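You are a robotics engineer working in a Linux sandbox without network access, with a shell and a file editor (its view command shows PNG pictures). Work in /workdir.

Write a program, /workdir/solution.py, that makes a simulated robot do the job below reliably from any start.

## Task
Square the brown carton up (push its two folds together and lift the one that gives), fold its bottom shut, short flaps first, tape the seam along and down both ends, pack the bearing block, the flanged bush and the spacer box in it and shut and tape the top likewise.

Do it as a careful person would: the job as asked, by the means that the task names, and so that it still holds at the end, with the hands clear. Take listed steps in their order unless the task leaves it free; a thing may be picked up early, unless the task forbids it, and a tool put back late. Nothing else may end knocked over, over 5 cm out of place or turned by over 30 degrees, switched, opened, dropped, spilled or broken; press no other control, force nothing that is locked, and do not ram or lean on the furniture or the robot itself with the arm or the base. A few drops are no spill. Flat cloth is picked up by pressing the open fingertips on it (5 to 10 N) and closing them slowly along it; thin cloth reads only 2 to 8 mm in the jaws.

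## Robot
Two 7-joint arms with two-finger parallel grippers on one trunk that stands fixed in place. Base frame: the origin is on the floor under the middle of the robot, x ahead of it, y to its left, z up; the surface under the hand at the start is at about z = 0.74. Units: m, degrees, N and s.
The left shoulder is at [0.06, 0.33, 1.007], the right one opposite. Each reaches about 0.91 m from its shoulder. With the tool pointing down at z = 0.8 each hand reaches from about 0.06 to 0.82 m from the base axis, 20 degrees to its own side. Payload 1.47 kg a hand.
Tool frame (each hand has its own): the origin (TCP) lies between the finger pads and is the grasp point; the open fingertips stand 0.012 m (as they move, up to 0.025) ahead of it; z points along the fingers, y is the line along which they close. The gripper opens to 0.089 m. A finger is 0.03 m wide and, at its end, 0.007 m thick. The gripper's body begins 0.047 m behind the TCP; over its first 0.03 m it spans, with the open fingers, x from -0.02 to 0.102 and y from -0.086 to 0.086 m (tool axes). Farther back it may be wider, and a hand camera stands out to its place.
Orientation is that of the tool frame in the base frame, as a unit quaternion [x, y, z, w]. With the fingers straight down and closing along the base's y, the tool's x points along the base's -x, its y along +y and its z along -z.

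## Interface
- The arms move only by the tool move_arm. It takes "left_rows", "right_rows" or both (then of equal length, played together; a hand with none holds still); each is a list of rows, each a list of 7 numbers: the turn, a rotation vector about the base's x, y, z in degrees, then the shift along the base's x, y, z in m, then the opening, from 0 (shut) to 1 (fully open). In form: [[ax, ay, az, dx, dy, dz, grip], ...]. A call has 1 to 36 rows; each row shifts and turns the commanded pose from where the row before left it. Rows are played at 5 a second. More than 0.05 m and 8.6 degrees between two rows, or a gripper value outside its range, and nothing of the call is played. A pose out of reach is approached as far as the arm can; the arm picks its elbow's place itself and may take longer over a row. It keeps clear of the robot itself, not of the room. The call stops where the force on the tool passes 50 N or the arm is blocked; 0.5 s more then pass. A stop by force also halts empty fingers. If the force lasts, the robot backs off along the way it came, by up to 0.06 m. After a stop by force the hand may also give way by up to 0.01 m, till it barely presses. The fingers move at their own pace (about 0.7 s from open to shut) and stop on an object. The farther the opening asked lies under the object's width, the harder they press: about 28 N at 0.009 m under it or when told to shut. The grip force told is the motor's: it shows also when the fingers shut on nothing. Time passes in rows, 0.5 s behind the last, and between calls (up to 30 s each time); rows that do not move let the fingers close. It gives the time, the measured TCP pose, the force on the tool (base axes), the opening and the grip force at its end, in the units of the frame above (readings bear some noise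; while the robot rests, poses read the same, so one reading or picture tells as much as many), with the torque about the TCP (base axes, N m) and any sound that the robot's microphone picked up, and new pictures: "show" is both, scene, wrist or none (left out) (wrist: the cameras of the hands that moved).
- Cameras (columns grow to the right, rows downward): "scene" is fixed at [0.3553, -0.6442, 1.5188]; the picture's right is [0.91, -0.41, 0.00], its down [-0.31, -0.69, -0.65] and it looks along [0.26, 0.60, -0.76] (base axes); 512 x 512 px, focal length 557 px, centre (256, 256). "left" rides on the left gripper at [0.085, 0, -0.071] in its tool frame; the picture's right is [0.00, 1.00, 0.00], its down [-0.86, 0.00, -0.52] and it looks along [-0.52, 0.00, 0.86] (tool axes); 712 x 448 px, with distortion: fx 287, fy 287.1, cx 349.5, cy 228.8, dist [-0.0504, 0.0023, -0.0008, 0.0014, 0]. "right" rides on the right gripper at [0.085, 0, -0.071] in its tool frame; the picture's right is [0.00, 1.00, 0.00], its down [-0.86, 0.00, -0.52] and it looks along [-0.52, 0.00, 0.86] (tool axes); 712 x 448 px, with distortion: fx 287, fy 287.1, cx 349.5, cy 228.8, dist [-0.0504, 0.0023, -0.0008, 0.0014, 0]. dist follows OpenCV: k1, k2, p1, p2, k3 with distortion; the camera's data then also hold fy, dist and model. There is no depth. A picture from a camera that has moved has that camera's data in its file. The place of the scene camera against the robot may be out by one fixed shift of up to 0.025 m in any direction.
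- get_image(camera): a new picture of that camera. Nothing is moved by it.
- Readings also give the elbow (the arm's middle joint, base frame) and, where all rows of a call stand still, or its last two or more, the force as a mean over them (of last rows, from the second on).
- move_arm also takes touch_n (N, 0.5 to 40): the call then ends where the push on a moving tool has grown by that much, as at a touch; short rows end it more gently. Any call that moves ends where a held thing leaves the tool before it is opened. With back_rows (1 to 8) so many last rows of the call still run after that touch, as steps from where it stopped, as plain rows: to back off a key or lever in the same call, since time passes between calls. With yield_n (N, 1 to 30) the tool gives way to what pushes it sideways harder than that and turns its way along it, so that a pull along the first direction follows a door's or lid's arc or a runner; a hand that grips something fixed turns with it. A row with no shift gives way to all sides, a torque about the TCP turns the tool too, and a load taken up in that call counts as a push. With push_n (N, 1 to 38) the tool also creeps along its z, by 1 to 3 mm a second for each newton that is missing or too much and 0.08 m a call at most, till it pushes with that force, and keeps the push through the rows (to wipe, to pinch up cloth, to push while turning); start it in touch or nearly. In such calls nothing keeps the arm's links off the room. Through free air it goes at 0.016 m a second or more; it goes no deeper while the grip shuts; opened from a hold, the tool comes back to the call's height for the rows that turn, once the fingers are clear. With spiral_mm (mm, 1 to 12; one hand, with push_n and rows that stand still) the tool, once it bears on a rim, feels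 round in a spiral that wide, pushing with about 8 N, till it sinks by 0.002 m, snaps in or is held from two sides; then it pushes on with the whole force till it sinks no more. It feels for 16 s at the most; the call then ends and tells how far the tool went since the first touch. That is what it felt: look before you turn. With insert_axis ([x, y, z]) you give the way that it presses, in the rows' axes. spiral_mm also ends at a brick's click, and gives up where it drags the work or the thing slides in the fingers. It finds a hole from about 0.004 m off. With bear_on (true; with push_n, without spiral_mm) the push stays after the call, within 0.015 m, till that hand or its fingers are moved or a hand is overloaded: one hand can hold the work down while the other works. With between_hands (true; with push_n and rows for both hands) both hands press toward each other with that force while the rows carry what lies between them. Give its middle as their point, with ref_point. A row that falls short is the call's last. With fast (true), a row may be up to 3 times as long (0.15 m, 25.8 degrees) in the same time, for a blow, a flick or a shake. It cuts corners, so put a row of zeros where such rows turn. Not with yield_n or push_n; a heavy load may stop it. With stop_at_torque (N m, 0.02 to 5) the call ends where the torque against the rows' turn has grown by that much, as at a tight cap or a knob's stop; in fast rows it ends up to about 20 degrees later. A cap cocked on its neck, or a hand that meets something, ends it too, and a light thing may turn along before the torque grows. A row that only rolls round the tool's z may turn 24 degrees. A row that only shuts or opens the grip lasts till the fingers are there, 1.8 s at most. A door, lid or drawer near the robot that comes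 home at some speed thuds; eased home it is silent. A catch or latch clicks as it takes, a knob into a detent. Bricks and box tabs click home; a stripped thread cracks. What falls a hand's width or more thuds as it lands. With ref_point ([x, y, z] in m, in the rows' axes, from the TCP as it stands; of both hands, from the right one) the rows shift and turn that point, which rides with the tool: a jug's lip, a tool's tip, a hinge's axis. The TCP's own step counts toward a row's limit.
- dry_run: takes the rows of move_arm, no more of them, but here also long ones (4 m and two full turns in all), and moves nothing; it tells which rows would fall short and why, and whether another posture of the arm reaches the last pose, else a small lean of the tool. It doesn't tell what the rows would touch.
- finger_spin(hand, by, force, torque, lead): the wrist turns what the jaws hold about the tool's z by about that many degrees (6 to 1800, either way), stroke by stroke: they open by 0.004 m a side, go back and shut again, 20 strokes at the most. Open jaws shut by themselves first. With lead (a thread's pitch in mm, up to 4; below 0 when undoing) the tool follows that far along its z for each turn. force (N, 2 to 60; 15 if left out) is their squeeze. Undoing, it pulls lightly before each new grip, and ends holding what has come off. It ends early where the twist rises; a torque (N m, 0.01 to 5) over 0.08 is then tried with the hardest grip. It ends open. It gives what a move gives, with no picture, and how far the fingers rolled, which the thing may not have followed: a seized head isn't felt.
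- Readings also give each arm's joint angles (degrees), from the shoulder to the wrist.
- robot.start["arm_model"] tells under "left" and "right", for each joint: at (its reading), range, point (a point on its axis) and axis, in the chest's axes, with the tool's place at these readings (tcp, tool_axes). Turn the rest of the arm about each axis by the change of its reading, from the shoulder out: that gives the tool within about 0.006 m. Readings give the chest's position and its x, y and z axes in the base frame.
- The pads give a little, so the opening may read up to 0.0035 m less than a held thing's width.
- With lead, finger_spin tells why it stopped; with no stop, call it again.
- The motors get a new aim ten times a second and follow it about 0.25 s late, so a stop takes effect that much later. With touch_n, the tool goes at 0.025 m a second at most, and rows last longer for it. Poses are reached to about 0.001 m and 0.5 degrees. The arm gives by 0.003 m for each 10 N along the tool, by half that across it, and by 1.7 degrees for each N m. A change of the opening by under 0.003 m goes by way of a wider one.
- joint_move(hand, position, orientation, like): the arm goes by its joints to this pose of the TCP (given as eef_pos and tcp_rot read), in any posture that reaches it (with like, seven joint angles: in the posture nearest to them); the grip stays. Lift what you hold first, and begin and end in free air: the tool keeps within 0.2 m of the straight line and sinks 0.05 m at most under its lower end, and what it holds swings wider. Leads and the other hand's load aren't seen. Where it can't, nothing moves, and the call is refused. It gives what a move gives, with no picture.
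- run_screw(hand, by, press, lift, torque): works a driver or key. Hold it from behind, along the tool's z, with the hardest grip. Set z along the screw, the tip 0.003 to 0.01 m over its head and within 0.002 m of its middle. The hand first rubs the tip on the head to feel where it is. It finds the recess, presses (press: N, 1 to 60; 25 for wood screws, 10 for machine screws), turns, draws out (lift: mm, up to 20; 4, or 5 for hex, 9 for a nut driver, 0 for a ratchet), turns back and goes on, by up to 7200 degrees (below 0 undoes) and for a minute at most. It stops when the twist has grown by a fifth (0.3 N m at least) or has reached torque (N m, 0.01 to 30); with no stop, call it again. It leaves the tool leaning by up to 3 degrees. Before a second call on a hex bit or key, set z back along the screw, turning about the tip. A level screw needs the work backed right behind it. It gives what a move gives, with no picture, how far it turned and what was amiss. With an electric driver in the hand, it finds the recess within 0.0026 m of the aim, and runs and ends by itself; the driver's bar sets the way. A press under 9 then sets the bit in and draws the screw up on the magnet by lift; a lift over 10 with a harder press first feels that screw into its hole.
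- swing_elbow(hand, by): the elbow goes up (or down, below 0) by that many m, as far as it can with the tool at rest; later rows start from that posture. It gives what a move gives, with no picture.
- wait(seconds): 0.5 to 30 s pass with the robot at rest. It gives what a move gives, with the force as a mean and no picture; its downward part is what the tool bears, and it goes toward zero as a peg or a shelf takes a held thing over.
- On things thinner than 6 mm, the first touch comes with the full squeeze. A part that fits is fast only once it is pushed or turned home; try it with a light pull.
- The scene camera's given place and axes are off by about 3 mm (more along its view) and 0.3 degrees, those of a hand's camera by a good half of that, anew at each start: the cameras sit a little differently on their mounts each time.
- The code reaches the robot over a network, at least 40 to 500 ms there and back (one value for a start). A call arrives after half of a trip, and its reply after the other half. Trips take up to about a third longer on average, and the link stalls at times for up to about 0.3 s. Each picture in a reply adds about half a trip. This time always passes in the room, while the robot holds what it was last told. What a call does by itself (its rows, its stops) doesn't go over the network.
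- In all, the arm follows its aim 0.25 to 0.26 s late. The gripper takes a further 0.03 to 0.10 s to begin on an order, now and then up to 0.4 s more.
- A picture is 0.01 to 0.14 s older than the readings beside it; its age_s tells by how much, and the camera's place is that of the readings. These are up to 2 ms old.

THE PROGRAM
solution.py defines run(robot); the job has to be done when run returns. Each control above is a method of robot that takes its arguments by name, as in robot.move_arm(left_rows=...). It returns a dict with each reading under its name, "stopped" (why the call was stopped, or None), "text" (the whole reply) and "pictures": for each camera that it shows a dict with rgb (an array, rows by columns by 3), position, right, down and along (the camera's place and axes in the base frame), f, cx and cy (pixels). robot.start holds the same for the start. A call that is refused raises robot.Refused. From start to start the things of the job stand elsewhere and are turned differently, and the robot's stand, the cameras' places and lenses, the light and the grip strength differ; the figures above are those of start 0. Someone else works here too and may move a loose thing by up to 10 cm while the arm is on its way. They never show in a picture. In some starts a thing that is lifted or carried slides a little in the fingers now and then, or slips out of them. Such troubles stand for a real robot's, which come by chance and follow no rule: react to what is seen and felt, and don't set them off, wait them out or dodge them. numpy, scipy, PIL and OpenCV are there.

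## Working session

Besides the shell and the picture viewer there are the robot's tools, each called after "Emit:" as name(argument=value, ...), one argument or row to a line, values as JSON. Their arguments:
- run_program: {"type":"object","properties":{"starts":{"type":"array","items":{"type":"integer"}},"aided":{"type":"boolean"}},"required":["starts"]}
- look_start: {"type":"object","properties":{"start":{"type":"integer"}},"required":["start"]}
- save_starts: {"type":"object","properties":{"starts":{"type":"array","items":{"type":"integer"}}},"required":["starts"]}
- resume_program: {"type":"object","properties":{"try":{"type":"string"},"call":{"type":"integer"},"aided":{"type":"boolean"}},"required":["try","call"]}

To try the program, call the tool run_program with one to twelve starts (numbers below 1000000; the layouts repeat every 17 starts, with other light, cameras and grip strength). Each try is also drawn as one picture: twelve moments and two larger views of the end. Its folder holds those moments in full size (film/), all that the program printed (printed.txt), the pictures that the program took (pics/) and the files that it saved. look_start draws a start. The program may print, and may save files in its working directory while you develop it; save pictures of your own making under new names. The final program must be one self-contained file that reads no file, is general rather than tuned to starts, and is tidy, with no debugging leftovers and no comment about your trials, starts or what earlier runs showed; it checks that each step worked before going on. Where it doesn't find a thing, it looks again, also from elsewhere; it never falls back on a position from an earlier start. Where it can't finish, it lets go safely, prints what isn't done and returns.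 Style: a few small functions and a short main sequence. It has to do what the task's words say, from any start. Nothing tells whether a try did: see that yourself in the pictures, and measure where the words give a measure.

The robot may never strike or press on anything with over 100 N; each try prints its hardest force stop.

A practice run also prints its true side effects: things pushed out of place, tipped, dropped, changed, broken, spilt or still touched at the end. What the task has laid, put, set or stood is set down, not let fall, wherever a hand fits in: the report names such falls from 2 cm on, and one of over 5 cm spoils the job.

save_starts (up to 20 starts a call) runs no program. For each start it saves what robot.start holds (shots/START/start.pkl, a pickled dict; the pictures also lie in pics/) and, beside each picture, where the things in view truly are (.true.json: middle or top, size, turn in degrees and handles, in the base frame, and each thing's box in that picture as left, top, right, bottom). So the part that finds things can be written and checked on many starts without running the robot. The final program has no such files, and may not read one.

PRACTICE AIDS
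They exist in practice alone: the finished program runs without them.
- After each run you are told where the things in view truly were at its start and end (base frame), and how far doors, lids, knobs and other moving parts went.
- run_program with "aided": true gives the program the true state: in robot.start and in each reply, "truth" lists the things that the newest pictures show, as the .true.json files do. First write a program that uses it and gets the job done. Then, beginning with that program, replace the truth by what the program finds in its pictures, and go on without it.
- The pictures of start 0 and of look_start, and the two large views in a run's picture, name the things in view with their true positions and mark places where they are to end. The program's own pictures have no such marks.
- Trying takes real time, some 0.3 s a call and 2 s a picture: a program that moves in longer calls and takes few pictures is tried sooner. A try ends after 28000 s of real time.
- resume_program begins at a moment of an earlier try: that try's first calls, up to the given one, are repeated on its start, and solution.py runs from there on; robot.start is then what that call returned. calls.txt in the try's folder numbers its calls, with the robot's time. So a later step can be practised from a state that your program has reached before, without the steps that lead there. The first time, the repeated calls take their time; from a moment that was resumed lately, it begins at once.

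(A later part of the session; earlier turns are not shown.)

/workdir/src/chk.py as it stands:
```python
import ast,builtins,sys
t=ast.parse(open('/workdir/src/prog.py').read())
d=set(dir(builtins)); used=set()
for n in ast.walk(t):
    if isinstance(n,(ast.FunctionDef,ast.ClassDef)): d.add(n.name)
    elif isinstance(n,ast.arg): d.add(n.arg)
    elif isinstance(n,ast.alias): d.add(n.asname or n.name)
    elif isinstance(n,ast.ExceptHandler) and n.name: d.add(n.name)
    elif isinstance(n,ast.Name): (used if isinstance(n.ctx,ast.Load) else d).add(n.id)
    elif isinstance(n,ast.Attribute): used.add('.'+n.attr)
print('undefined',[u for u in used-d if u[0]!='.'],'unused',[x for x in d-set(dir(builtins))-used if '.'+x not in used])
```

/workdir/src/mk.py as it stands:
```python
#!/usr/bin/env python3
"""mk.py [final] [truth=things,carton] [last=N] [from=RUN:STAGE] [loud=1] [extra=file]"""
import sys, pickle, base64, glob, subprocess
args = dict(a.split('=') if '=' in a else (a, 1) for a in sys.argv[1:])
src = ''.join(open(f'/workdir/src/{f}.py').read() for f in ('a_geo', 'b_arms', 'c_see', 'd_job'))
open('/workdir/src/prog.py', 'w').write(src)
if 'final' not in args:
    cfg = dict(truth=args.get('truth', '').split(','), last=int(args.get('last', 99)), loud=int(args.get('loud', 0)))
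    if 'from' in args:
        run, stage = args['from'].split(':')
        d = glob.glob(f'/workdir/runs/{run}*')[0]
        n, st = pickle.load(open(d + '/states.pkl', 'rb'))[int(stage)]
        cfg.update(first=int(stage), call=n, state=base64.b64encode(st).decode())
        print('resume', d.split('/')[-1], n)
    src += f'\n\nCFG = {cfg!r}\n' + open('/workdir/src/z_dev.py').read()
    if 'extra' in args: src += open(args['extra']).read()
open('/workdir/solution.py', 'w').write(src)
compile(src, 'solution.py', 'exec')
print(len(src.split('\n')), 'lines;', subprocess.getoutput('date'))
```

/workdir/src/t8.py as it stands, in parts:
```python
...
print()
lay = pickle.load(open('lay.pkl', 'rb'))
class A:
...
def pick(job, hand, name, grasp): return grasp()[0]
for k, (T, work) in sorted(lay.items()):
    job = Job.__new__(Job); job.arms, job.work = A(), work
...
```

```bash
cd /workdir/src && python3 - <<'E'
s=open('t8.py').read()
s="import off\nfrom off import *\n"+s[s.index("lay = pickle"):]
s=s.replace("for k, (T, work)","off.pick = pick\nfor k, (T, work)")
open('t9.py','w').write(s)
E
python3 t9.py; ./mk.py; python3 chk.py
```

```text
0 (0.640,0.480,0.0) (0.640,0.360,-59.0) (0.500,0.360,-81.0) True 0.12
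1 (0.534,0.480,0.0) (0.674,0.360,-142.0) (0.534,0.360,-3.0) True 0.12
3 (0.540,0.360,0.0) (0.540,0.480,69.0) (0.640,0.420,-146.0) True 0.12
4 (0.500,0.360,0.0) (0.620,0.360,91.0) (0.600,0.480,-24.0) True 0.12
5 (0.640,0.360,0.0) (0.580,0.480,7.0) (0.520,0.360,-4.0) True 0.12
6 (0.609,0.480,0.0) (0.549,0.360,-71.0) (0.689,0.360,-127.0) True 0.13
7 (0.640,0.402,0.0) (0.500,0.522,150.0) (0.500,0.402,177.0) True 0.12
8 (0.600,0.480,0.0) (0.500,0.420,131.0) (0.600,0.360,-90.0) True 0.12
9 (0.500,0.399,0.0) (0.640,0.399,-60.0) (0.580,0.519,-163.0) True 0.13
10 (0.467,0.360,0.0) (0.467,0.480,19.0) (0.587,0.360,-86.0) True 0.12
11 (0.500,0.401,0.0) (0.500,0.521,-6.0) (0.640,0.401,-45.0) True 0.12
12 (0.500,0.426,0.0) (0.640,0.486,51.0) (0.600,0.366,-175.0) True 0.12
13 (0.520,0.480,0.0) (0.640,0.480,108.0) (0.580,0.360,-26.0) True 0.12
14 (0.640,0.420,0.0) (0.500,0.480,112.0) (0.540,0.360,-43.0) True 0.12
15 (0.449,0.360,0.0) (0.449,0.480,-163.0) (0.569,0.360,9.0) True 0.12
16 (0.620,0.360,0.0) (0.500,0.360,-87.0) (0.640,0.480,84.0) True 0.12
1097 lines; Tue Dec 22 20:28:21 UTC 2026
undefined [] unused ['_', '__init__', 'run']
```

Emit:
run_program(
  starts=[26,20,29,22,12,13,14,18,21,23,27,32],
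  aided=true,
)

```text
start 26: the program ran to its end; ended at 1487 s after 778 calls; force stops 0; side effects: none; picture: runs/043_start26/film.png
truly, at the start (base frame, m): brown carton middle [0.578, -0.019, 0.742], turned -118.0 degrees; bearing block middle [0.649, 0.303, 0.753], turned -60.0 degrees; brown carton inside top [0.539, 0.002, 0.818], turned -118.0 degrees; flanged bush middle [0.397, 0.287, 0.755], turned -172.0 degrees; spacer box middle [0.624, 0.175, 0.755], turned -163.0 degrees; brown carton back bottom flap middle [0.43, -0.11, 0.751], turned to 0.0 degrees (shut 90.0, open 0.0); brown carton right bottom flap middle [0.421, -0.134, 0.744], turned to -0.0 degrees (shut 90.0, open 0.0); brown carton back wall middle [0.508, -0.151, 0.751], turned to 178.0 degrees (shut 90.0, open 0.0); brown carton right wall middle [0.496, -0.174, 0.744], turned to 2.0 degrees (shut 90.0, open 0.0); brown carton back top flap middle [0.586, -0.193, 0.751], turned to 0.0 degrees (shut 90.0, open 0.0); brown carton right top flap middle [0.571, -0.213, 0.744], turned to -0.0 degrees (shut 90.0, open 0.0); brown carton left bottom flap middle [0.515, 0.043, 0.748], turned to 0.0 degrees (shut 90.0, open 0.0); brown carton front bottom flap middle [0.5, 0.023, 0.742], turned to 0.0 degrees (shut 90.0, open 0.0); brown carton left wall middle [0.59, 0.003, 0.748], turned to 2.0 degrees (shut 90.0, open 0.0); brown carton front top flap middle [0.657, -0.061, 0.742], turned to 0.0 degrees (shut 90.0, open 0.0); red tape gun middle [0.562, -0.359, 0.769], turned -3.0 degrees
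truly, at the end (base frame, m): brown carton middle [0.553, -0.054, 0.792], turned 163.0 degrees; brown carton front top flap middle [0.564, -0.018, 0.843], turned to 90.0 degrees (shut 90.0, open 0.0); brown carton back top flap middle [0.585, 0.057, 0.843], turned to 90.0 degrees (shut 90.0, open 0.0); brown carton left top flap middle [0.635, 0.0, 0.839], turned to 89.7 degrees (shut 90.0, open 0.0); brown carton right top flap middle [0.514, 0.039, 0.839], turned to 89.7 degrees (shut 90.0, open 0.0); brown carton back wall middle [0.596, 0.093, 0.792], turned to 90.9 degrees (shut 90.0, open 0.0); brown carton right wall middle [0.477, 0.05, 0.792], turned to 89.1 degrees (shut 90.0, open 0.0); red tape gun middle [0.565, -0.342, 0.769], turned -4.0 degrees; brown carton left wall middle [0.672, -0.011, 0.792], turned to 89.1 degrees (shut 90.0, open 0.0)
truly, parts that move: brown carton back bottom flap turns from 90 (shut) to 0 (open) degrees: 0 at the start, -1.5 to 90.3 on the way, 90 at the end; brown carton right bottom flap turns from 90 (shut) to 0 (open) degrees: -0 at the start, -0 to 112.6 on the way, 89.7 at the end; brown carton back wall turns from 90 (shut) to 0 (open) degrees: 178 at the start, 66.9 to 178 on the way, 90.9 at the end; brown carton right wall turns from 90 (shut) to 0 (open) degrees: 2 at the start, 2 to 113.1 on the way, 89.1 at the end; brown carton back top flap turns from 90 (shut) to 0 (open) degrees: 0 at the start, -0.3 to 90.3 on the way, 90 at the end; brown carton right top flap turns from 90 (shut) to 0 (open) degrees: -0 at the start, -0 to 111.2 on the way, 89.7 at the end; brown carton left bottom flap turns from 90 (shut) to 0 (open) degrees: 0 at the start, 0 to 117.5 on the way, 89.7 at the end; brown carton front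 bottom flap turns from 90 (shut) to 0 (open) degrees: 0 at the start, -1.5 to 90.3 on the way, 90 at the end
TROUBLE 431 tape the top Trouble('the roller does not bear on the carton') ['tape:812', 'roll:1031']
TROUBLE 461 tape the top Trouble('a thing slipped out of the fingers') ['tape:807', '__init__:717']
TROUBLE 544 tape the top Trouble('the roller does not bear on the carton') ['tape:812', 'roll:1031']
TROUBLE 679 tape the top Trouble('the roller does not bear on the carton') ['tape:812', 'roll:1031']
DONE call 778 t=1486

start 20: the program ran to its end; ended at 910 s after 424 calls; force stops 0; side effects: none; picture: runs/043_start20/film.png
truly, at the start (base frame, m): brown carton middle [0.641, -0.12, 0.742], turned -125.0 degrees; bearing block middle [0.702, 0.086, 0.753], turned 69.0 degrees; brown carton inside top [0.604, -0.095, 0.818], turned -125.0 degrees; flanged bush middle [0.546, 0.191, 0.755], turned 48.0 degrees; spacer box middle [0.595, 0.103, 0.755], turned -146.0 degrees; brown carton back bottom flap middle [0.482, -0.192, 0.751], turned to 0.0 degrees (shut 90.0, open 0.0); brown carton right bottom flap middle [0.471, -0.215, 0.744], turned to -0.0 degrees (shut 90.0, open 0.0); brown carton back wall middle [0.555, -0.243, 0.751], turned to 178.0 degrees (shut 90.0, open 0.0); brown carton right wall middle [0.54, -0.264, 0.744], turned to 2.0 degrees (shut 90.0, open 0.0); brown carton front bottom flap middle [0.568, -0.069, 0.742], turned to 0.0 degrees (shut 90.0, open 0.0); brown carton left bottom flap middle [0.586, -0.051, 0.748], turned to 0.0 degrees (shut 90.0, open 0.0); brown carton left wall middle [0.655, -0.1, 0.748], turned to 2.0 degrees (shut 90.0, open 0.0); brown carton back top flap middle [0.627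, -0.294, 0.751], turned to 0.0 degrees (shut 90.0, open 0.0); brown carton right top flap middle [0.61, -0.313, 0.744], turned to -0.0 degrees (shut 90.0, open 0.0)
truly, at the end (base frame, m): brown carton middle [0.531, -0.074, 0.792], turned 157.0 degrees; brown carton front top flap middle [0.546, -0.039, 0.843], turned to 90.2 degrees (shut 90.0, open 0.0); brown carton back top flap middle [0.574, 0.034, 0.843], turned to 90.2 degrees (shut 90.0, open 0.0); brown carton right top flap middle [0.501, 0.023, 0.839], turned to 89.9 degrees (shut 90.0, open 0.0); brown carton left top flap middle [0.618, -0.027, 0.839], turned to 89.9 degrees (shut 90.0, open 0.0); brown carton back wall middle [0.588, 0.069, 0.792], turned to 91.0 degrees (shut 90.0, open 0.0); brown carton right wall middle [0.466, 0.037, 0.792], turned to 89.0 degrees (shut 90.0, open 0.0); brown carton left wall middle [0.654, -0.042, 0.792], turned to 89.0 degrees (shut 90.0, open 0.0)
truly, parts that move: brown carton back bottom flap turns from 90 (shut) to 0 (open) degrees: 0 at the start, -1.5 to 90.3 on the way, 90 at the end; brown carton right bottom flap turns from 90 (shut) to 0 (open) degrees: -0 at the start, -0 to 112.6 on the way, 89.7 at the end; brown carton back wall turns from 90 (shut) to 0 (open) degrees: 178 at the start, 69.6 to 178 on the way, 91 at the end; brown carton right wall turns from 90 (shut) to 0 (open) degrees: 2 at the start, 2 to 110.4 on the way, 89 at the end; brown carton front bottom flap turns from 90 (shut) to 0 (open) degrees: 0 at the start, -1.5 to 90.3 on the way, 90 at the end; brown carton left bottom flap turns from 90 (shut) to 0 (open) degrees: 0 at the start, 0 to 117.3 on the way, 89.7 at the end; brown carton left wall turns from 90 (shut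) to 0 (open) degrees: 2 at the start, 2 to 110.4 on the way, 89 at the end; brown carton back top flap turns from 90 (shut) to 0 (open) degrees: 0 at the start, -0.8 to 90.3 on the way, 90.2 at the end
DONE call 424 t=910

start 29: the program ran to its end; ended at 928 s after 426 calls; force stops 0; side effects: none; picture: runs/043_start29/film.png
truly, at the start (base frame, m): brown carton middle [0.66, 0.013, 0.742], turned -91.0 degrees; bearing block middle [0.64, 0.166, 0.753], turned 21.0 degrees; brown carton inside top [0.616, 0.014, 0.818], turned -91.0 degrees; flanged bush middle [0.506, 0.264, 0.755], turned -15.0 degrees; spacer box middle [0.637, 0.284, 0.755], turned -175.0 degrees; brown carton back bottom flap middle [0.568, -0.135, 0.751], turned to 0.0 degrees (shut 90.0, open 0.0); brown carton front bottom flap middle [0.571, 0.014, 0.742], turned to 0.0 degrees (shut 90.0, open 0.0); brown carton back wall middle [0.657, -0.137, 0.751], turned to 178.0 degrees (shut 90.0, open 0.0); brown carton left bottom flap middle [0.576, 0.039, 0.748], turned to 0.0 degrees (shut 90.0, open 0.0); brown carton left wall middle [0.661, 0.038, 0.748], turned to 2.0 degrees (shut 90.0, open 0.0); brown carton back top flap middle [0.746, -0.139, 0.751], turned to 0.0 degrees (shut 90.0, open 0.0); brown carton front top flap middle [0.749, 0.011, 0.742], turned to 0.0 degrees (shut 90.0, open 0.0); brown carton left top flap middle [0.746, 0.036, 0.748], turned to 0.0 degrees (shut 90.0, open 0.0)
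truly, at the end (base frame, m): brown carton middle [0.533, -0.07, 0.792], turned 158.0 degrees; brown carton front top flap middle [0.547, -0.035, 0.843], turned to 90.2 degrees (shut 90.0, open 0.0); brown carton back top flap middle [0.574, 0.038, 0.843], turned to 90.2 degrees (shut 90.0, open 0.0); brown carton right top flap middle [0.502, 0.026, 0.839], turned to 89.9 degrees (shut 90.0, open 0.0); brown carton left top flap middle [0.62, -0.023, 0.839], turned to 89.9 degrees (shut 90.0, open 0.0); brown carton back wall middle [0.589, 0.073, 0.792], turned to 90.9 degrees (shut 90.0, open 0.0); brown carton right wall middle [0.466, 0.04, 0.792], turned to 89.1 degrees (shut 90.0, open 0.0); brown carton left wall middle [0.655, -0.036, 0.792], turned to 89.1 degrees (shut 90.0, open 0.0)
truly, parts that move: brown carton back bottom flap turns from 90 (shut) to 0 (open) degrees: 0 at the start, -1.5 to 90.3 on the way, 90 at the end; brown carton front bottom flap turns from 90 (shut) to 0 (open) degrees: 0 at the start, -1.5 to 90.3 on the way, 90 at the end; brown carton back wall turns from 90 (shut) to 0 (open) degrees: 178 at the start, 69 to 178 on the way, 90.9 at the end; brown carton left bottom flap turns from 90 (shut) to 0 (open) degrees: 0 at the start, 0 to 116.7 on the way, 89.7 at the end; brown carton left wall turns from 90 (shut) to 0 (open) degrees: 2 at the start, 2 to 111 on the way, 89.1 at the end; brown carton back top flap turns from 90 (shut) to 0 (open) degrees: 0 at the start, -0.3 to 90.3 on the way, 90.2 at the end; brown carton front top flap turns from 90 (shut) to 0 (open) degrees: 0 at the start, -1 to 90.3 on the way, 90.2 at the end; brown carton left top flap turns from 90 (shut) to 0 (open) degrees: 0 at the start, 0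 to 113.2 on the way, 89.9 at the end
DONE call 426 t=928

start 22: the program ran to its end; ended at 893 s after 427 calls; force stops 0; side effects: none; picture: runs/043_start22/film.png
truly, at the start (base frame, m): brown carton middle [0.63, 0.005, 0.742], turned -90.0 degrees; bearing block middle [0.682, 0.145, 0.753], turned 7.0 degrees; brown carton inside top [0.585, 0.005, 0.818], turned -90.0 degrees; flanged bush middle [0.753, 0.316, 0.755], turned 25.0 degrees; spacer box middle [0.827, 0.238, 0.755], turned -4.0 degrees; brown carton back bottom flap middle [0.541, -0.145, 0.751], turned to 0.0 degrees (shut 90.0, open 0.0); brown carton right bottom flap middle [0.545, -0.17, 0.744], turned to -0.0 degrees (shut 90.0, open 0.0); brown carton front bottom flap middle [0.541, 0.005, 0.742], turned to 0.0 degrees (shut 90.0, open 0.0); brown carton back wall middle [0.63, -0.145, 0.751], turned to 178.0 degrees (shut 90.0, open 0.0); brown carton left bottom flap middle [0.545, 0.03, 0.748], turned to 0.0 degrees (shut 90.0, open 0.0); brown carton right wall middle [0.63, -0.17, 0.744], turned to 2.0 degrees (shut 90.0, open 0.0); brown carton left wall middle [0.63, 0.03, 0.748], turned to 2.0 degrees (shut 90.0, open 0.0); brown carton back top flap middle [0.719, -0.145, 0.751], turned to 0.0 degrees (shut 90.0, open 0.0); brown carton right top flap middle [0.715, -0.17, 0.744], turned to -0.0 degrees (shut 90.0, open 0.0); brown carton front top flap middle [0.719, 0.005, 0.742], turned to 0.0 degrees (shut 90.0, open 0.0); brown carton left top flap middle [0.715, 0.03, 0.748], turned to 0.0 degrees (shut 90.0, open 0.0)
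truly, at the end (base frame, m): brown carton middle [0.533, -0.073, 0.792], turned 158.0 degrees; brown carton front top flap middle [0.548, -0.037, 0.843], turned to 90.2 degrees (shut 90.0, open 0.0); brown carton back top flap middle [0.575, 0.035, 0.843], turned to 90.2 degrees (shut 90.0, open 0.0); brown carton right top flap middle [0.503, 0.023, 0.839], turned to 89.9 degrees (shut 90.0, open 0.0); brown carton left top flap middle [0.62, -0.026, 0.839], turned to 89.9 degrees (shut 90.0, open 0.0); brown carton back wall middle [0.59, 0.07, 0.792], turned to 90.9 degrees (shut 90.0, open 0.0); brown carton right wall middle [0.467, 0.038, 0.792], turned to 89.1 degrees (shut 90.0, open 0.0); brown carton left wall middle [0.656, -0.04, 0.792], turned to 89.1 degrees (shut 90.0, open 0.0); red tape gun middle [0.64, -0.413, 0.769], turned 10.0 degrees
truly, parts that move: brown carton back bottom flap turns from 90 (shut) to 0 (open) degrees: 0 at the start, -1.5 to 90.3 on the way, 90 at the end; brown carton right bottom flap turns from 90 (shut) to 0 (open) degrees: -0 at the start, -0 to 112.4 on the way, 89.7 at the end; brown carton front bottom flap turns from 90 (shut) to 0 (open) degrees: 0 at the start, -1.6 to 90.3 on the way, 90 at the end; brown carton back wall turns from 90 (shut) to 0 (open) degrees: 178 at the start, 69.2 to 178 on the way, 90.9 at the end; brown carton left bottom flap turns from 90 (shut) to 0 (open) degrees: 0 at the start, 0 to 116.3 on the way, 89.7 at the end; brown carton right wall turns from 90 (shut) to 0 (open) degrees: 2 at the start, 2 to 110.8 on the way, 89.1 at the end; brown carton left wall turns from 90 (shut) to 0 (open) degrees: 2 at the start, 2 to 110.8 on the way, 89.1 at the end; brown carton back top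 flap turns from 90 (shut) to 0 (open) degrees: 0 at the start, -0.8 to 90.3 on the way, 90.2 at the end
DONE call 427 t=893

start 12: the program ran to its end; ended at 950 s after 451 calls; force stops 0; side effects: none; picture: runs/043_start12/film.png
truly, at the start (base frame, m): brown carton middle [0.66, 0.013, 0.742], turned -91.0 degrees; bearing block middle [0.64, 0.166, 0.753], turned 21.0 degrees; brown carton inside top [0.616, 0.014, 0.818], turned -91.0 degrees; flanged bush middle [0.506, 0.264, 0.755], turned -15.0 degrees; spacer box middle [0.637, 0.284, 0.755], turned -175.0 degrees; brown carton back bottom flap middle [0.568, -0.135, 0.751], turned to 0.0 degrees (shut 90.0, open 0.0); brown carton front bottom flap middle [0.571, 0.014, 0.742], turned to 0.0 degrees (shut 90.0, open 0.0); brown carton left bottom flap middle [0.576, 0.039, 0.748], turned to 0.0 degrees (shut 90.0, open 0.0); brown carton back wall middle [0.657, -0.137, 0.751], turned to 178.0 degrees (shut 90.0, open 0.0); brown carton left wall middle [0.661, 0.038, 0.748], turned to 2.0 degrees (shut 90.0, open 0.0); brown carton back top flap middle [0.746, -0.139, 0.751], turned to 0.0 degrees (shut 90.0, open 0.0); brown carton left top flap middle [0.746, 0.036, 0.748], turned to 0.0 degrees (shut 90.0, open 0.0); brown carton front top flap middle [0.749, 0.011, 0.742], turned to 0.0 degrees (shut 90.0, open 0.0)
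truly, at the end (base frame, m): brown carton middle [0.535, -0.067, 0.792], turned 158.0 degrees; brown carton front top flap middle [0.549, -0.032, 0.843], turned to 90.2 degrees (shut 90.0, open 0.0); brown carton back top flap middle [0.577, 0.041, 0.843], turned to 90.2 degrees (shut 90.0, open 0.0); brown carton right top flap middle [0.504, 0.029, 0.839], turned to 89.9 degrees (shut 90.0, open 0.0); brown carton left top flap middle [0.622, -0.02, 0.839], turned to 89.9 degrees (shut 90.0, open 0.0); brown carton back wall middle [0.591, 0.076, 0.792], turned to 90.9 degrees (shut 90.0, open 0.0); brown carton right wall middle [0.469, 0.043, 0.792], turned to 89.1 degrees (shut 90.0, open 0.0); brown carton left wall middle [0.657, -0.034, 0.792], turned to 89.1 degrees (shut 90.0, open 0.0)
truly, parts that move: brown carton back bottom flap turns from 90 (shut) to 0 (open) degrees: 0 at the start, -1.5 to 90.3 on the way, 90 at the end; brown carton front bottom flap turns from 90 (shut) to 0 (open) degrees: 0 at the start, -1.5 to 90.3 on the way, 90 at the end; brown carton left bottom flap turns from 90 (shut) to 0 (open) degrees: 0 at the start, 0 to 116 on the way, 89.7 at the end; brown carton back wall turns from 90 (shut) to 0 (open) degrees: 178 at the start, 68.2 to 178 on the way, 90.9 at the end; brown carton left wall turns from 90 (shut) to 0 (open) degrees: 2 at the start, 2 to 111.8 on the way, 89.1 at the end; brown carton back top flap turns from 90 (shut) to 0 (open) degrees: 0 at the start, -0.6 to 90.3 on the way, 90.2 at the end; brown carton left top flap turns from 90 (shut) to 0 (open) degrees: 0 at the start, 0 to 111.4 on the way, 89.9 at the end; brown carton front top flap turns from 90 (shut) to 0 (open) degrees: 0 at the start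, -0.7 to 90.3 on the way, 90.2 at the end
TROUBLE 26 make room Trouble('a thing slipped out of the fingers') ['make_room:550', 'park:541']
TROUBLE 41 make room Trouble('a thing slipped out of the fingers') ['make_room:550', 'park:541']
DONE call 451 t=950

start 13: the program ran to its end; ended at 999 s after 436 calls; force stops 0; side effects: none; picture: runs/043_start13/film.png
truly, at the start (base frame, m): brown carton middle [0.635, -0.117, 0.742], turned -75.0 degrees; bearing block middle [0.688, 0.062, 0.753], turned 108.0 degrees; brown carton inside top [0.591, -0.129, 0.818], turned -75.0 degrees; flanged bush middle [0.778, 0.05, 0.755], turned 17.0 degrees; spacer box middle [0.584, 0.116, 0.755], turned -26.0 degrees; brown carton left bottom flap middle [0.546, -0.115, 0.748], turned to 0.0 degrees (shut 90.0, open 0.0); brown carton front bottom flap middle [0.549, -0.141, 0.742], turned to 0.0 degrees (shut 90.0, open 0.0); brown carton back bottom flap middle [0.588, -0.285, 0.751], turned to 0.0 degrees (shut 90.0, open 0.0); brown carton right bottom flap middle [0.599, -0.308, 0.744], turned to -0.0 degrees (shut 90.0, open 0.0); brown carton left wall middle [0.628, -0.093, 0.748], turned to 2.0 degrees (shut 90.0, open 0.0); brown carton back wall middle [0.674, -0.262, 0.751], turned to 178.0 degrees (shut 90.0, open 0.0); brown carton right wall middle [0.681, -0.286, 0.744], turned to 2.0 degrees (shut 90.0, open 0.0); brown carton left top flap middle [0.71, -0.071, 0.748], turned to 0.0 degrees (shut 90.0, open 0.0); brown carton front top flap middle [0.72, -0.094, 0.742], turned to 0.0 degrees (shut 90.0, open 0.0); brown carton back top flap middle [0.76, -0.238, 0.751], turned to 0.0 degrees (shut 90.0, open 0.0)
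truly, at the end (base frame, m): brown carton middle [0.537, -0.081, 0.792], turned 157.0 degrees; brown carton front top flap middle [0.551, -0.046, 0.843], turned to 90.0 degrees (shut 90.0, open 0.0); brown carton back top flap middle [0.579, 0.027, 0.843], turned to 90.1 degrees (shut 90.0, open 0.0); brown carton right top flap middle [0.507, 0.016, 0.839], turned to 89.8 degrees (shut 90.0, open 0.0); brown carton left top flap middle [0.624, -0.035, 0.839], turned to 89.8 degrees (shut 90.0, open 0.0); brown carton back wall middle [0.594, 0.062, 0.792], turned to 91.0 degrees (shut 90.0, open 0.0); brown carton right wall middle [0.472, 0.03, 0.792], turned to 89.0 degrees (shut 90.0, open 0.0); brown carton left wall middle [0.659, -0.049, 0.792], turned to 89.0 degrees (shut 90.0, open 0.0)
truly, parts that move: brown carton left bottom flap turns from 90 (shut) to 0 (open) degrees: 0 at the start, 0 to 116.5 on the way, 89.7 at the end; brown carton front bottom flap turns from 90 (shut) to 0 (open) degrees: 0 at the start, -1.5 to 90.3 on the way, 90 at the end; brown carton back bottom flap turns from 90 (shut) to 0 (open) degrees: 0 at the start, -1.5 to 90.3 on the way, 90 at the end; brown carton right bottom flap turns from 90 (shut) to 0 (open) degrees: -0 at the start, -0 to 113.4 on the way, 89.7 at the end; brown carton left wall turns from 90 (shut) to 0 (open) degrees: 2 at the start, 2 to 111.2 on the way, 89 at the end; brown carton back wall turns from 90 (shut) to 0 (open) degrees: 178 at the start, 68.8 to 178 on the way, 91 at the end; brown carton right wall turns from 90 (shut) to 0 (open) degrees: 2 at the start, 2 to 111.2 on the way, 89 at the end; brown carton left top flap turns from 90 (shut) to 0 (open) degrees: 0 at the start, 0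 to 112.6 on the way, 89.8 at the end
TROUBLE 39 make room Trouble('a thing slipped out of the fingers') ['make_room:550', 'park:541']
DONE call 436 t=998

start 14: the program ran to its end; ended at 1397 s after 776 calls; force stops 0; side effects: none; picture: runs/043_start14/film.png
truly, at the start (base frame, m): brown carton middle [0.557, -0.066, 0.742], turned -73.0 degrees; bearing block middle [0.399, 0.179, 0.753], turned 112.0 degrees; brown carton inside top [0.514, -0.078, 0.818], turned -73.0 degrees; flanged bush middle [0.575, 0.095, 0.755], turned 80.0 degrees; spacer box middle [0.542, 0.192, 0.755], turned -43.0 degrees; brown carton left bottom flap middle [0.469, -0.066, 0.748], turned to 0.0 degrees (shut 90.0, open 0.0); brown carton front bottom flap middle [0.472, -0.091, 0.742], turned to 0.0 degrees (shut 90.0, open 0.0); brown carton back bottom flap middle [0.515, -0.234, 0.751], turned to 0.0 degrees (shut 90.0, open 0.0); brown carton left wall middle [0.55, -0.041, 0.748], turned to 2.0 degrees (shut 90.0, open 0.0); brown carton back wall middle [0.6, -0.209, 0.751], turned to 178.0 degrees (shut 90.0, open 0.0); brown carton left top flap middle [0.631, -0.017, 0.748], turned to 0.0 degrees (shut 90.0, open 0.0); brown carton front top flap middle [0.642, -0.04, 0.742], turned to 0.0 degrees (shut 90.0, open 0.0); brown carton back top flap middle [0.685, -0.184, 0.751], turned to 0.0 degrees (shut 90.0, open 0.0)
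truly, at the end (base frame, m): brown carton middle [0.535, -0.072, 0.792], turned 158.0 degrees; red tape gun middle [0.564, -0.512, 0.769], turned -13.0 degrees; brown carton back top flap middle [0.579, 0.043, 0.866], turned to 52.4 degrees (shut 90.0, open 0.0); brown carton front top flap middle [0.546, -0.044, 0.866], turned to 52.5 degrees (shut 90.0, open 0.0); brown carton right top flap middle [0.504, 0.024, 0.84], turned to 88.0 degrees (shut 90.0, open 0.0); brown carton left top flap middle [0.621, -0.025, 0.84], turned to 88.0 degrees (shut 90.0, open 0.0); brown carton right wall middle [0.468, 0.038, 0.792], turned to 88.8 degrees (shut 90.0, open 0.0); brown carton back wall middle [0.59, 0.071, 0.792], turned to 91.2 degrees (shut 90.0, open 0.0); brown carton left wall middle [0.657, -0.039, 0.792], turned to 88.8 degrees (shut 90.0, open 0.0)
truly, parts that move: brown carton left bottom flap turns from 90 (shut) to 0 (open) degrees: 0 at the start, 0 to 117.6 on the way, 89.7 at the end; brown carton front bottom flap turns from 90 (shut) to 0 (open) degrees: 0 at the start, -1.5 to 90.3 on the way, 90 at the end; brown carton back bottom flap turns from 90 (shut) to 0 (open) degrees: 0 at the start, -1.5 to 90.3 on the way, 90 at the end; brown carton left wall turns from 90 (shut) to 0 (open) degrees: 2 at the start, 2 to 111.9 on the way, 88.8 at the end; brown carton back wall turns from 90 (shut) to 0 (open) degrees: 178 at the start, 68.1 to 178 on the way, 91.2 at the end; brown carton left top flap turns from 90 (shut) to 0 (open) degrees: 0 at the start, 0 to 114.9 on the way, 88 at the end; brown carton front top flap turns from 90 (shut) to 0 (open) degrees: 0 at the start, -0.7 to 90.3 on the way, 52.5 at the end; brown carton back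 top flap turns from 90 (shut) to 0 (open) degrees: 0 at the start, -1 to 90.3 on the way, 52.4 at the end
TROUBLE 446 tape the top Trouble('the roller does not bear on the carton') ['tape:808', 'roll:1031']
TROUBLE 511 tape the top Trouble('the roller does not bear on the carton') ['tape:808', 'roll:1031']
TROUBLE 600 tape the top Trouble('the roller does not bear on the carton') ['tape:808', 'roll:1031']
TROUBLE 667 tape the top Trouble('the roller does not bear on the carton') ['tape:808', 'roll:1031']
TROUBLE 760 tape the top Trouble('the roller does not bear on the carton') ['tape:808', 'roll:1031']
GAVE UP 19 tape the top the roller does not bear on the carton

start 18: the program ran to its end; ended at 960 s after 424 calls; force stops 0; side effects: none; picture: runs/043_start18/film.png
truly, at the start (base frame, m): brown carton middle [0.66, -0.108, 0.742], turned -90.0 degrees; bearing block middle [0.745, 0.161, 0.753], turned -142.0 degrees; brown carton inside top [0.616, -0.108, 0.818], turned -90.0 degrees; flanged bush middle [0.544, 0.131, 0.755], turned -24.0 degrees; spacer box middle [0.529, 0.208, 0.755], turned -3.0 degrees; brown carton back bottom flap middle [0.572, -0.259, 0.751], turned to 0.0 degrees (shut 90.0, open 0.0); brown carton right bottom flap middle [0.576, -0.284, 0.744], turned to -0.0 degrees (shut 90.0, open 0.0); brown carton front bottom flap middle [0.571, -0.109, 0.742], turned to 0.0 degrees (shut 90.0, open 0.0); brown carton left bottom flap middle [0.575, -0.084, 0.748], turned to 0.0 degrees (shut 90.0, open 0.0); brown carton back wall middle [0.661, -0.258, 0.751], turned to 178.0 degrees (shut 90.0, open 0.0); brown carton right wall middle [0.661, -0.283, 0.744], turned to 2.0 degrees (shut 90.0, open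 0.0); brown carton left wall middle [0.66, -0.083, 0.748], turned to 2.0 degrees (shut 90.0, open 0.0); brown carton back top flap middle [0.75, -0.258, 0.751], turned to 0.0 degrees (shut 90.0, open 0.0); brown carton right top flap middle [0.746, -0.283, 0.744], turned to -0.0 degrees (shut 90.0, open 0.0); brown carton front top flap middle [0.749, -0.108, 0.742], turned to 0.0 degrees (shut 90.0, open 0.0); brown carton left top flap middle [0.745, -0.083, 0.748], turned to 0.0 degrees (shut 90.0, open 0.0)
truly, at the end (base frame, m): brown carton middle [0.569, -0.075, 0.792], turned 157.0 degrees; brown carton front top flap middle [0.583, -0.04, 0.843], turned to 90.2 degrees (shut 90.0, open 0.0); brown carton back top flap middle [0.611, 0.033, 0.843], turned to 90.2 degrees (shut 90.0, open 0.0); brown carton right top flap middle [0.538, 0.021, 0.839], turned to 89.9 degrees (shut 90.0, open 0.0); brown carton left top flap middle [0.656, -0.029, 0.839], turned to 89.9 degrees (shut 90.0, open 0.0); brown carton back wall middle [0.625, 0.068, 0.792], turned to 91.0 degrees (shut 90.0, open 0.0); brown carton right wall middle [0.503, 0.036, 0.792], turned to 89.0 degrees (shut 90.0, open 0.0); brown carton left wall middle [0.691, -0.043, 0.792], turned to 89.0 degrees (shut 90.0, open 0.0)
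truly, parts that move: brown carton back bottom flap turns from 90 (shut) to 0 (open) degrees: 0 at the start, -1.5 to 90.3 on the way, 90 at the end; brown carton right bottom flap turns from 90 (shut) to 0 (open) degrees: -0 at the start, -0 to 113 on the way, 89.7 at the end; brown carton front bottom flap turns from 90 (shut) to 0 (open) degrees: 0 at the start, -1.5 to 90.3 on the way, 90 at the end; brown carton left bottom flap turns from 90 (shut) to 0 (open) degrees: 0 at the start, 0 to 116.3 on the way, 89.7 at the end; brown carton back wall turns from 90 (shut) to 0 (open) degrees: 178 at the start, 68.4 to 178 on the way, 91 at the end; brown carton right wall turns from 90 (shut) to 0 (open) degrees: 2 at the start, 2 to 111.6 on the way, 89 at the end; brown carton left wall turns from 90 (shut) to 0 (open) degrees: 2 at the start, 2 to 111.6 on the way, 89 at the end; brown carton back top flap turns from 90 (shut) to 0 (open) degrees: 0 at the start, -1.4 to 90.3 on the way, 90.2 at the end
DONE call 424 t=959

start 21: the program ran to its end; ended at 913 s after 425 calls; force stops 0; side effects: none; picture: runs/043_start21/film.png
truly, at the start (base frame, m): brown carton middle [0.528, -0.012, 0.742], turned -100.0 degrees; bearing block middle [0.496, 0.188, 0.753], turned 91.0 degrees; brown carton inside top [0.484, -0.004, 0.818], turned -100.0 degrees; flanged bush middle [0.418, 0.225, 0.755], turned -29.0 degrees; spacer box middle [0.661, 0.093, 0.755], turned -24.0 degrees; brown carton back bottom flap middle [0.413, -0.143, 0.751], turned to 0.0 degrees (shut 90.0, open 0.0); brown carton back wall middle [0.501, -0.159, 0.751], turned to 178.0 degrees (shut 90.0, open 0.0); brown carton right bottom flap middle [0.413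, -0.169, 0.744], turned to -0.0 degrees (shut 90.0, open 0.0); brown carton right wall middle [0.496, -0.184, 0.744], turned to 2.0 degrees (shut 90.0, open 0.0); brown carton front bottom flap middle [0.441, 0.004, 0.742], turned to 0.0 degrees (shut 90.0, open 0.0); brown carton left bottom flap middle [0.449, 0.028, 0.748], turned to 0.0 degrees (shut 90.0, open 0.0); brown carton left wall middle [0.532, 0.013, 0.748], turned to 2.0 degrees (shut 90.0, open 0.0); brown carton back top flap middle [0.588, -0.175, 0.751], turned to 0.0 degrees (shut 90.0, open 0.0); brown carton right top flap middle [0.58, -0.199, 0.744], turned to -0.0 degrees (shut 90.0, open 0.0); brown carton front top flap middle [0.615, -0.028, 0.742], turned to 0.0 degrees (shut 90.0, open 0.0); brown carton left top flap middle [0.616, -0.003, 0.748], turned to 0.0 degrees (shut 90.0, open 0.0)
truly, at the end (base frame, m): brown carton middle [0.532, -0.075, 0.792], turned 157.0 degrees; brown carton front top flap middle [0.547, -0.04, 0.843], turned to 90.2 degrees (shut 90.0, open 0.0); brown carton back top flap middle [0.575, 0.032, 0.843], turned to 90.2 degrees (shut 90.0, open 0.0); brown carton right top flap middle [0.502, 0.021, 0.839], turned to 89.9 degrees (shut 90.0, open 0.0); brown carton left top flap middle [0.62, -0.029, 0.839], turned to 89.9 degrees (shut 90.0, open 0.0); brown carton back wall middle [0.59, 0.068, 0.792], turned to 90.9 degrees (shut 90.0, open 0.0); brown carton right wall middle [0.467, 0.036, 0.792], turned to 89.1 degrees (shut 90.0, open 0.0); brown carton left wall middle [0.655, -0.043, 0.792], turned to 89.1 degrees (shut 90.0, open 0.0)
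truly, parts that move: brown carton back bottom flap turns from 90 (shut) to 0 (open) degrees: 0 at the start, -1.5 to 90.3 on the way, 90 at the end; brown carton back wall turns from 90 (shut) to 0 (open) degrees: 178 at the start, 68.9 to 178 on the way, 90.9 at the end; brown carton right bottom flap turns from 90 (shut) to 0 (open) degrees: -0 at the start, -0 to 113.4 on the way, 89.7 at the end; brown carton right wall turns from 90 (shut) to 0 (open) degrees: 2 at the start, 2 to 111.1 on the way, 89.1 at the end; brown carton front bottom flap turns from 90 (shut) to 0 (open) degrees: 0 at the start, -1.5 to 90.3 on the way, 90 at the end; brown carton left bottom flap turns from 90 (shut) to 0 (open) degrees: 0 at the start, 0 to 118.2 on the way, 89.7 at the end; brown carton left wall turns from 90 (shut) to 0 (open) degrees: 2 at the start, 2 to 111.2 on the way, 89.1 at the end; brown carton back top flap turns from 90 (shut) to 0 (open) degrees: 0 at the start, -0.7 to 90.3 on the way, 90.2 at the end
DONE call 425 t=913

start 23: the program ran to its end; ended at 983 s after 467 calls; force stops 0; side effects: none; picture: runs/043_start23/film.png
truly, at the start (base frame, m): brown carton middle [0.68, -0.145, 0.742], turned -90.0 degrees; bearing block middle [0.558, 0.09, 0.753], turned -71.0 degrees; brown carton inside top [0.635, -0.145, 0.818], turned -90.0 degrees; flanged bush middle [0.609, -0.012, 0.755], turned 144.0 degrees; spacer box middle [0.74, 0.147, 0.755], turned -127.0 degrees; brown carton left bottom flap middle [0.595, -0.12, 0.748], turned to 0.0 degrees (shut 90.0, open 0.0); brown carton front bottom flap middle [0.591, -0.145, 0.742], turned to 0.0 degrees (shut 90.0, open 0.0); brown carton back bottom flap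 middle [0.591, -0.295, 0.751], turned to 0.0 degrees (shut 90.0, open 0.0); brown carton right bottom flap middle [0.595, -0.32, 0.744], turned to -0.0 degrees (shut 90.0, open 0.0); brown carton left wall middle [0.68, -0.12, 0.748], turned to 2.0 degrees (shut 90.0, open 0.0); brown carton back wall middle [0.68, -0.295, 0.751], turned to 178.0 degrees (shut 90.0, open 0.0); brown carton right wall middle [0.68, -0.32, 0.744], turned to 2.0 degrees (shut 90.0, open 0.0)
truly, at the end (base frame, m): brown carton middle [0.572, -0.077, 0.792], turned 158.0 degrees; brown carton front top flap middle [0.587, -0.042, 0.843], turned to 90.2 degrees (shut 90.0, open 0.0); brown carton back top flap middle [0.614, 0.03, 0.843], turned to 90.2 degrees (shut 90.0, open 0.0); brown carton right top flap middle [0.541, 0.019, 0.839], turned to 89.9 degrees (shut 90.0, open 0.0); brown carton left top flap middle [0.659, -0.031, 0.839], turned to 89.9 degrees (shut 90.0, open 0.0); brown carton back wall middle [0.628, 0.066, 0.792], turned to 91.1 degrees (shut 90.0, open 0.0); brown carton right wall middle [0.506, 0.033, 0.792], turned to 88.9 degrees (shut 90.0, open 0.0); brown carton left wall middle [0.694, -0.045, 0.792], turned to 88.9 degrees (shut 90.0, open 0.0)
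truly, parts that move: brown carton left bottom flap turns from 90 (shut) to 0 (open) degrees: 0 at the start, 0 to 117.3 on the way, 89.7 at the end; brown carton front bottom flap turns from 90 (shut) to 0 (open) degrees: 0 at the start, -1.5 to 90.3 on the way, 90 at the end; brown carton back bottom flap turns from 90 (shut) to 0 (open) degrees: 0 at the start, -1.5 to 90.3 on the way, 90 at the end; brown carton right bottom flap turns from 90 (shut) to 0 (open) degrees: -0 at the start, -0 to 113.6 on the way, 89.7 at the end; brown carton left wall turns from 90 (shut) to 0 (open) degrees: 2 at the start, 2 to 111.1 on the way, 88.9 at the end; brown carton back wall turns from 90 (shut) to 0 (open) degrees: 178 at the start, 68.9 to 178 on the way, 91.1 at the end; brown carton right wall turns from 90 (shut) to 0 (open) degrees: 2 at the start, 2 to 111.1 on the way, 88.9 at the end; brown carton back top flap turns from 90 (shut) to 0 (open) degrees: 0 at the start, -0.3 to 90.3 on the way, 90.2 at the end
TROUBLE 164 tape the bottom Trouble('a thing slipped out of the fingers') ['tape:807', '__init__:717']
DONE call 467 t=983

start 27: the program ran to its end; ended at 969 s after 422 calls; force stops 0; side effects: none; picture: runs/043_start27/film.png
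truly, at the start (base frame, m): brown carton middle [0.529, -0.14, 0.742], turned -71.0 degrees; bearing block middle [0.446, 0.059, 0.753], turned 19.0 degrees; brown carton inside top [0.487, -0.154, 0.818], turned -71.0 degrees; flanged bush middle [0.58, 0.078, 0.755], turned 158.0 degrees; spacer box middle [0.586, 0.226, 0.755], turned -86.0 degrees; brown carton back bottom flap middle [0.493, -0.311, 0.751], turned to 0.0 degrees (shut 90.0, open 0.0); brown carton right bottom flap middle [0.505, -0.333, 0.744], turned to -0.0 degrees (shut 90.0, open 0.0); brown carton back wall middle [0.577, -0.282, 0.751], turned to 178.0 degrees (shut 90.0, open 0.0); brown carton right wall middle [0.586, -0.306, 0.744], turned to 2.0 degrees (shut 90.0, open 0.0); brown carton front bottom flap middle [0.445, -0.169, 0.742], turned to 0.0 degrees (shut 90.0, open 0.0); brown carton left bottom flap middle [0.44, -0.144, 0.748], turned to 0.0 degrees (shut 90.0, open 0.0); brown carton back top flap middle [0.662, -0.253, 0.751], turned to 0.0 degrees (shut 90.0, open 0.0); brown carton left wall middle [0.521, -0.116, 0.748], turned to 2.0 degrees (shut 90.0, open 0.0); red tape gun middle [0.521, -0.553, 0.769], turned 27.0 degrees; brown carton front top flap middle [0.613, -0.111, 0.742], turned to 0.0 degrees (shut 90.0, open 0.0); brown carton left top flap middle [0.601, -0.089, 0.748], turned to 0.0 degrees (shut 90.0, open 0.0)
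truly, at the end (base frame, m): brown carton middle [0.493, -0.071, 0.792], turned 153.0 degrees; brown carton front top flap middle [0.51, -0.037, 0.843], turned to 90.2 degrees (shut 90.0, open 0.0); brown carton right top flap middle [0.47, 0.027, 0.839], turned to 89.9 degrees (shut 90.0, open 0.0); brown carton back top flap middle [0.543, 0.033, 0.843], turned to 90.2 degrees (shut 90.0, open 0.0); brown carton left top flap middle [0.583, -0.032, 0.839], turned to 89.9 degrees (shut 90.0, open 0.0); brown carton back wall middle [0.561, 0.067, 0.792], turned to 90.9 degrees (shut 90.0, open 0.0); brown carton right wall middle [0.436, 0.044, 0.792], turned to 89.1 degrees (shut 90.0, open 0.0); brown carton left wall middle [0.618, -0.049, 0.792], turned to 89.1 degrees (shut 90.0, open 0.0)
truly, parts that move: brown carton back bottom flap turns from 90 (shut) to 0 (open) degrees: 0 at the start, -1.5 to 90.3 on the way, 90 at the end; brown carton right bottom flap turns from 90 (shut) to 0 (open) degrees: -0 at the start, -0 to 112.3 on the way, 89.7 at the end; brown carton back wall turns from 90 (shut) to 0 (open) degrees: 178 at the start, 67.9 to 178 on the way, 90.9 at the end; brown carton right wall turns from 90 (shut) to 0 (open) degrees: 2 at the start, 2 to 112.1 on the way, 89.1 at the end; brown carton front bottom flap turns from 90 (shut) to 0 (open) degrees: 0 at the start, -1.5 to 90.3 on the way, 90 at the end; brown carton left bottom flap turns from 90 (shut) to 0 (open) degrees: 0 at the start, 0 to 116.1 on the way, 89.7 at the end; brown carton back top flap turns from 90 (shut) to 0 (open) degrees: 0 at the start, -0.3 to 90.3 on the way, 90.2 at the end; brown carton left wall turns from 90 (shut) to 0 (open) degrees: 2 at the start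, 2 to 112.1 on the way, 89.1 at the end
DONE call 422 t=968

start 32: the program ran to its end; ended at 1363 s after 599 calls; force stops 1, the hardest at 50 N; side effects: none; picture: runs/043_start32/film.png
truly, at the start (base frame, m): brown carton middle [0.446, -0.017, 0.742], turned -91.0 degrees; bearing block middle [0.451, 0.17, 0.753], turned -163.0 degrees; brown carton inside top [0.402, -0.016, 0.818], turned -91.0 degrees; flanged bush middle [0.58, 0.189, 0.755], turned -93.0 degrees; spacer box middle [0.65, 0.315, 0.755], turned 9.0 degrees; brown carton back wall middle [0.443, -0.167, 0.751], turned to 178.0 degrees (shut 90.0, open 0.0); brown carton right wall middle [0.443, -0.192, 0.744], turned to 2.0 degrees (shut 90.0, open 0.0); brown carton back bottom flap middle [0.354, -0.165, 0.751], turned to 0.0 degrees (shut 90.0, open 0.0); brown carton back top flap middle [0.532, -0.169, 0.751], turned to 0.0 degrees (shut 90.0, open 0.0); brown carton right bottom flap middle [0.358, -0.191, 0.744], turned to -0.0 degrees (shut 90.0, open 0.0); brown carton right top flap middle [0.528, -0.194, 0.744], turned to -0.0 degrees (shut 90.0, open 0.0); brown carton left wall middle [0.447, 0.008, 0.748], turned to 2.0 degrees (shut 90.0, open 0.0); brown carton front bottom flap middle [0.357, -0.016, 0.742], turned to 0.0 degrees (shut 90.0, open 0.0); brown carton front top flap middle [0.535, -0.019, 0.742], turned to 0.0 degrees (shut 90.0, open 0.0); brown carton left bottom flap middle [0.362, 0.009, 0.748], turned to 0.0 degrees (shut 90.0, open 0.0); brown carton left top flap middle [0.532, 0.006, 0.748], turned to 0.0 degrees (shut 90.0, open 0.0)
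truly, at the end (base frame, m): brown carton middle [0.457, -0.067, 0.792], turned 148.0 degrees; brown carton right top flap middle [0.443, 0.033, 0.839], turned to 89.9 degrees (shut 90.0, open 0.0); brown carton front top flap middle [0.477, -0.034, 0.843], turned to 90.2 degrees (shut 90.0, open 0.0); brown carton back top flap middle [0.516, 0.033, 0.843], turned to 90.2 degrees (shut 90.0, open 0.0); brown carton left top flap middle [0.55, -0.035, 0.839], turned to 89.9 degrees (shut 90.0, open 0.0); brown carton right wall middle [0.41, 0.053, 0.792], turned to 88.8 degrees (shut 90.0, open 0.0); brown carton back wall middle [0.536, 0.065, 0.792], turned to 91.2 degrees (shut 90.0, open 0.0); brown carton left wall middle [0.583, -0.055, 0.792], turned to 88.8 degrees (shut 90.0, open 0.0); red tape gun middle [0.466, -0.422, 0.786], turned 96.0 degrees; leaflet middle [0.782, -0.051, 0.873], turned -87.0 degrees
truly, parts that move: brown carton back wall turns from 90 (shut) to 0 (open) degrees: 178 at the start, 68.4 to 178 on the way, 91.2 at the end; brown carton right wall turns from 90 (shut) to 0 (open) degrees: 2 at the start, 2 to 111.6 on the way, 88.8 at the end; brown carton back bottom flap turns from 90 (shut) to 0 (open) degrees: 0 at the start, -1.5 to 90.3 on the way, 90 at the end; brown carton back top flap turns from 90 (shut) to 0 (open) degrees: 0 at the start, -0.3 to 90.3 on the way, 90.2 at the end; brown carton right bottom flap turns from 90 (shut) to 0 (open) degrees: -0 at the start, -0 to 114.2 on the way, 89.7 at the end; brown carton right top flap turns from 90 (shut) to 0 (open) degrees: -0 at the start, -0 to 112.7 on the way, 89.9 at the end; brown carton left wall turns from 90 (shut) to 0 (open) degrees: 2 at the start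, 2 to 111.6 on the way, 88.8 at the end; brown carton front bottom flap turns from 90 (shut) to 0 (open) degrees: 0 at the start, -1.5 to 90.3 on the way, 90 at the end
TROUBLE 163 tape the bottom Trouble('a thing slipped out of the fingers') ['tape:806', 'go:189']
TROUBLE 459 tape the top Trouble('something is in the way') ['tape:815', 'set_down:206']
TROUBLE 526 tape the top Trouble('the tape gun could not be gripped') ['tape:804', 'pick:504']
TROUBLE 560 tape the top Trouble('stopped in row 6 (right hand): the arm was blocked; the commanded pose is now the measured one') ['tape:804', 'pick:490']
TROUBLE 578 tape the top Trouble('stopped in row 16 (right hand): the force on the tool passed its limit at 50 N (the readings are from after the stop); the commanded pose is now the me ['tape:804', 'pick:490']
TROUBLE 595 tape the top Trouble('stopped in row 16 (right hand): the arm was blocked; the commanded pose is now the measured one') ['tape:804', 'pick:490']
GAVE UP 19 tape the top stopped in row 16 (right hand): the arm was blocked; the commanded pose is now the measured one
```

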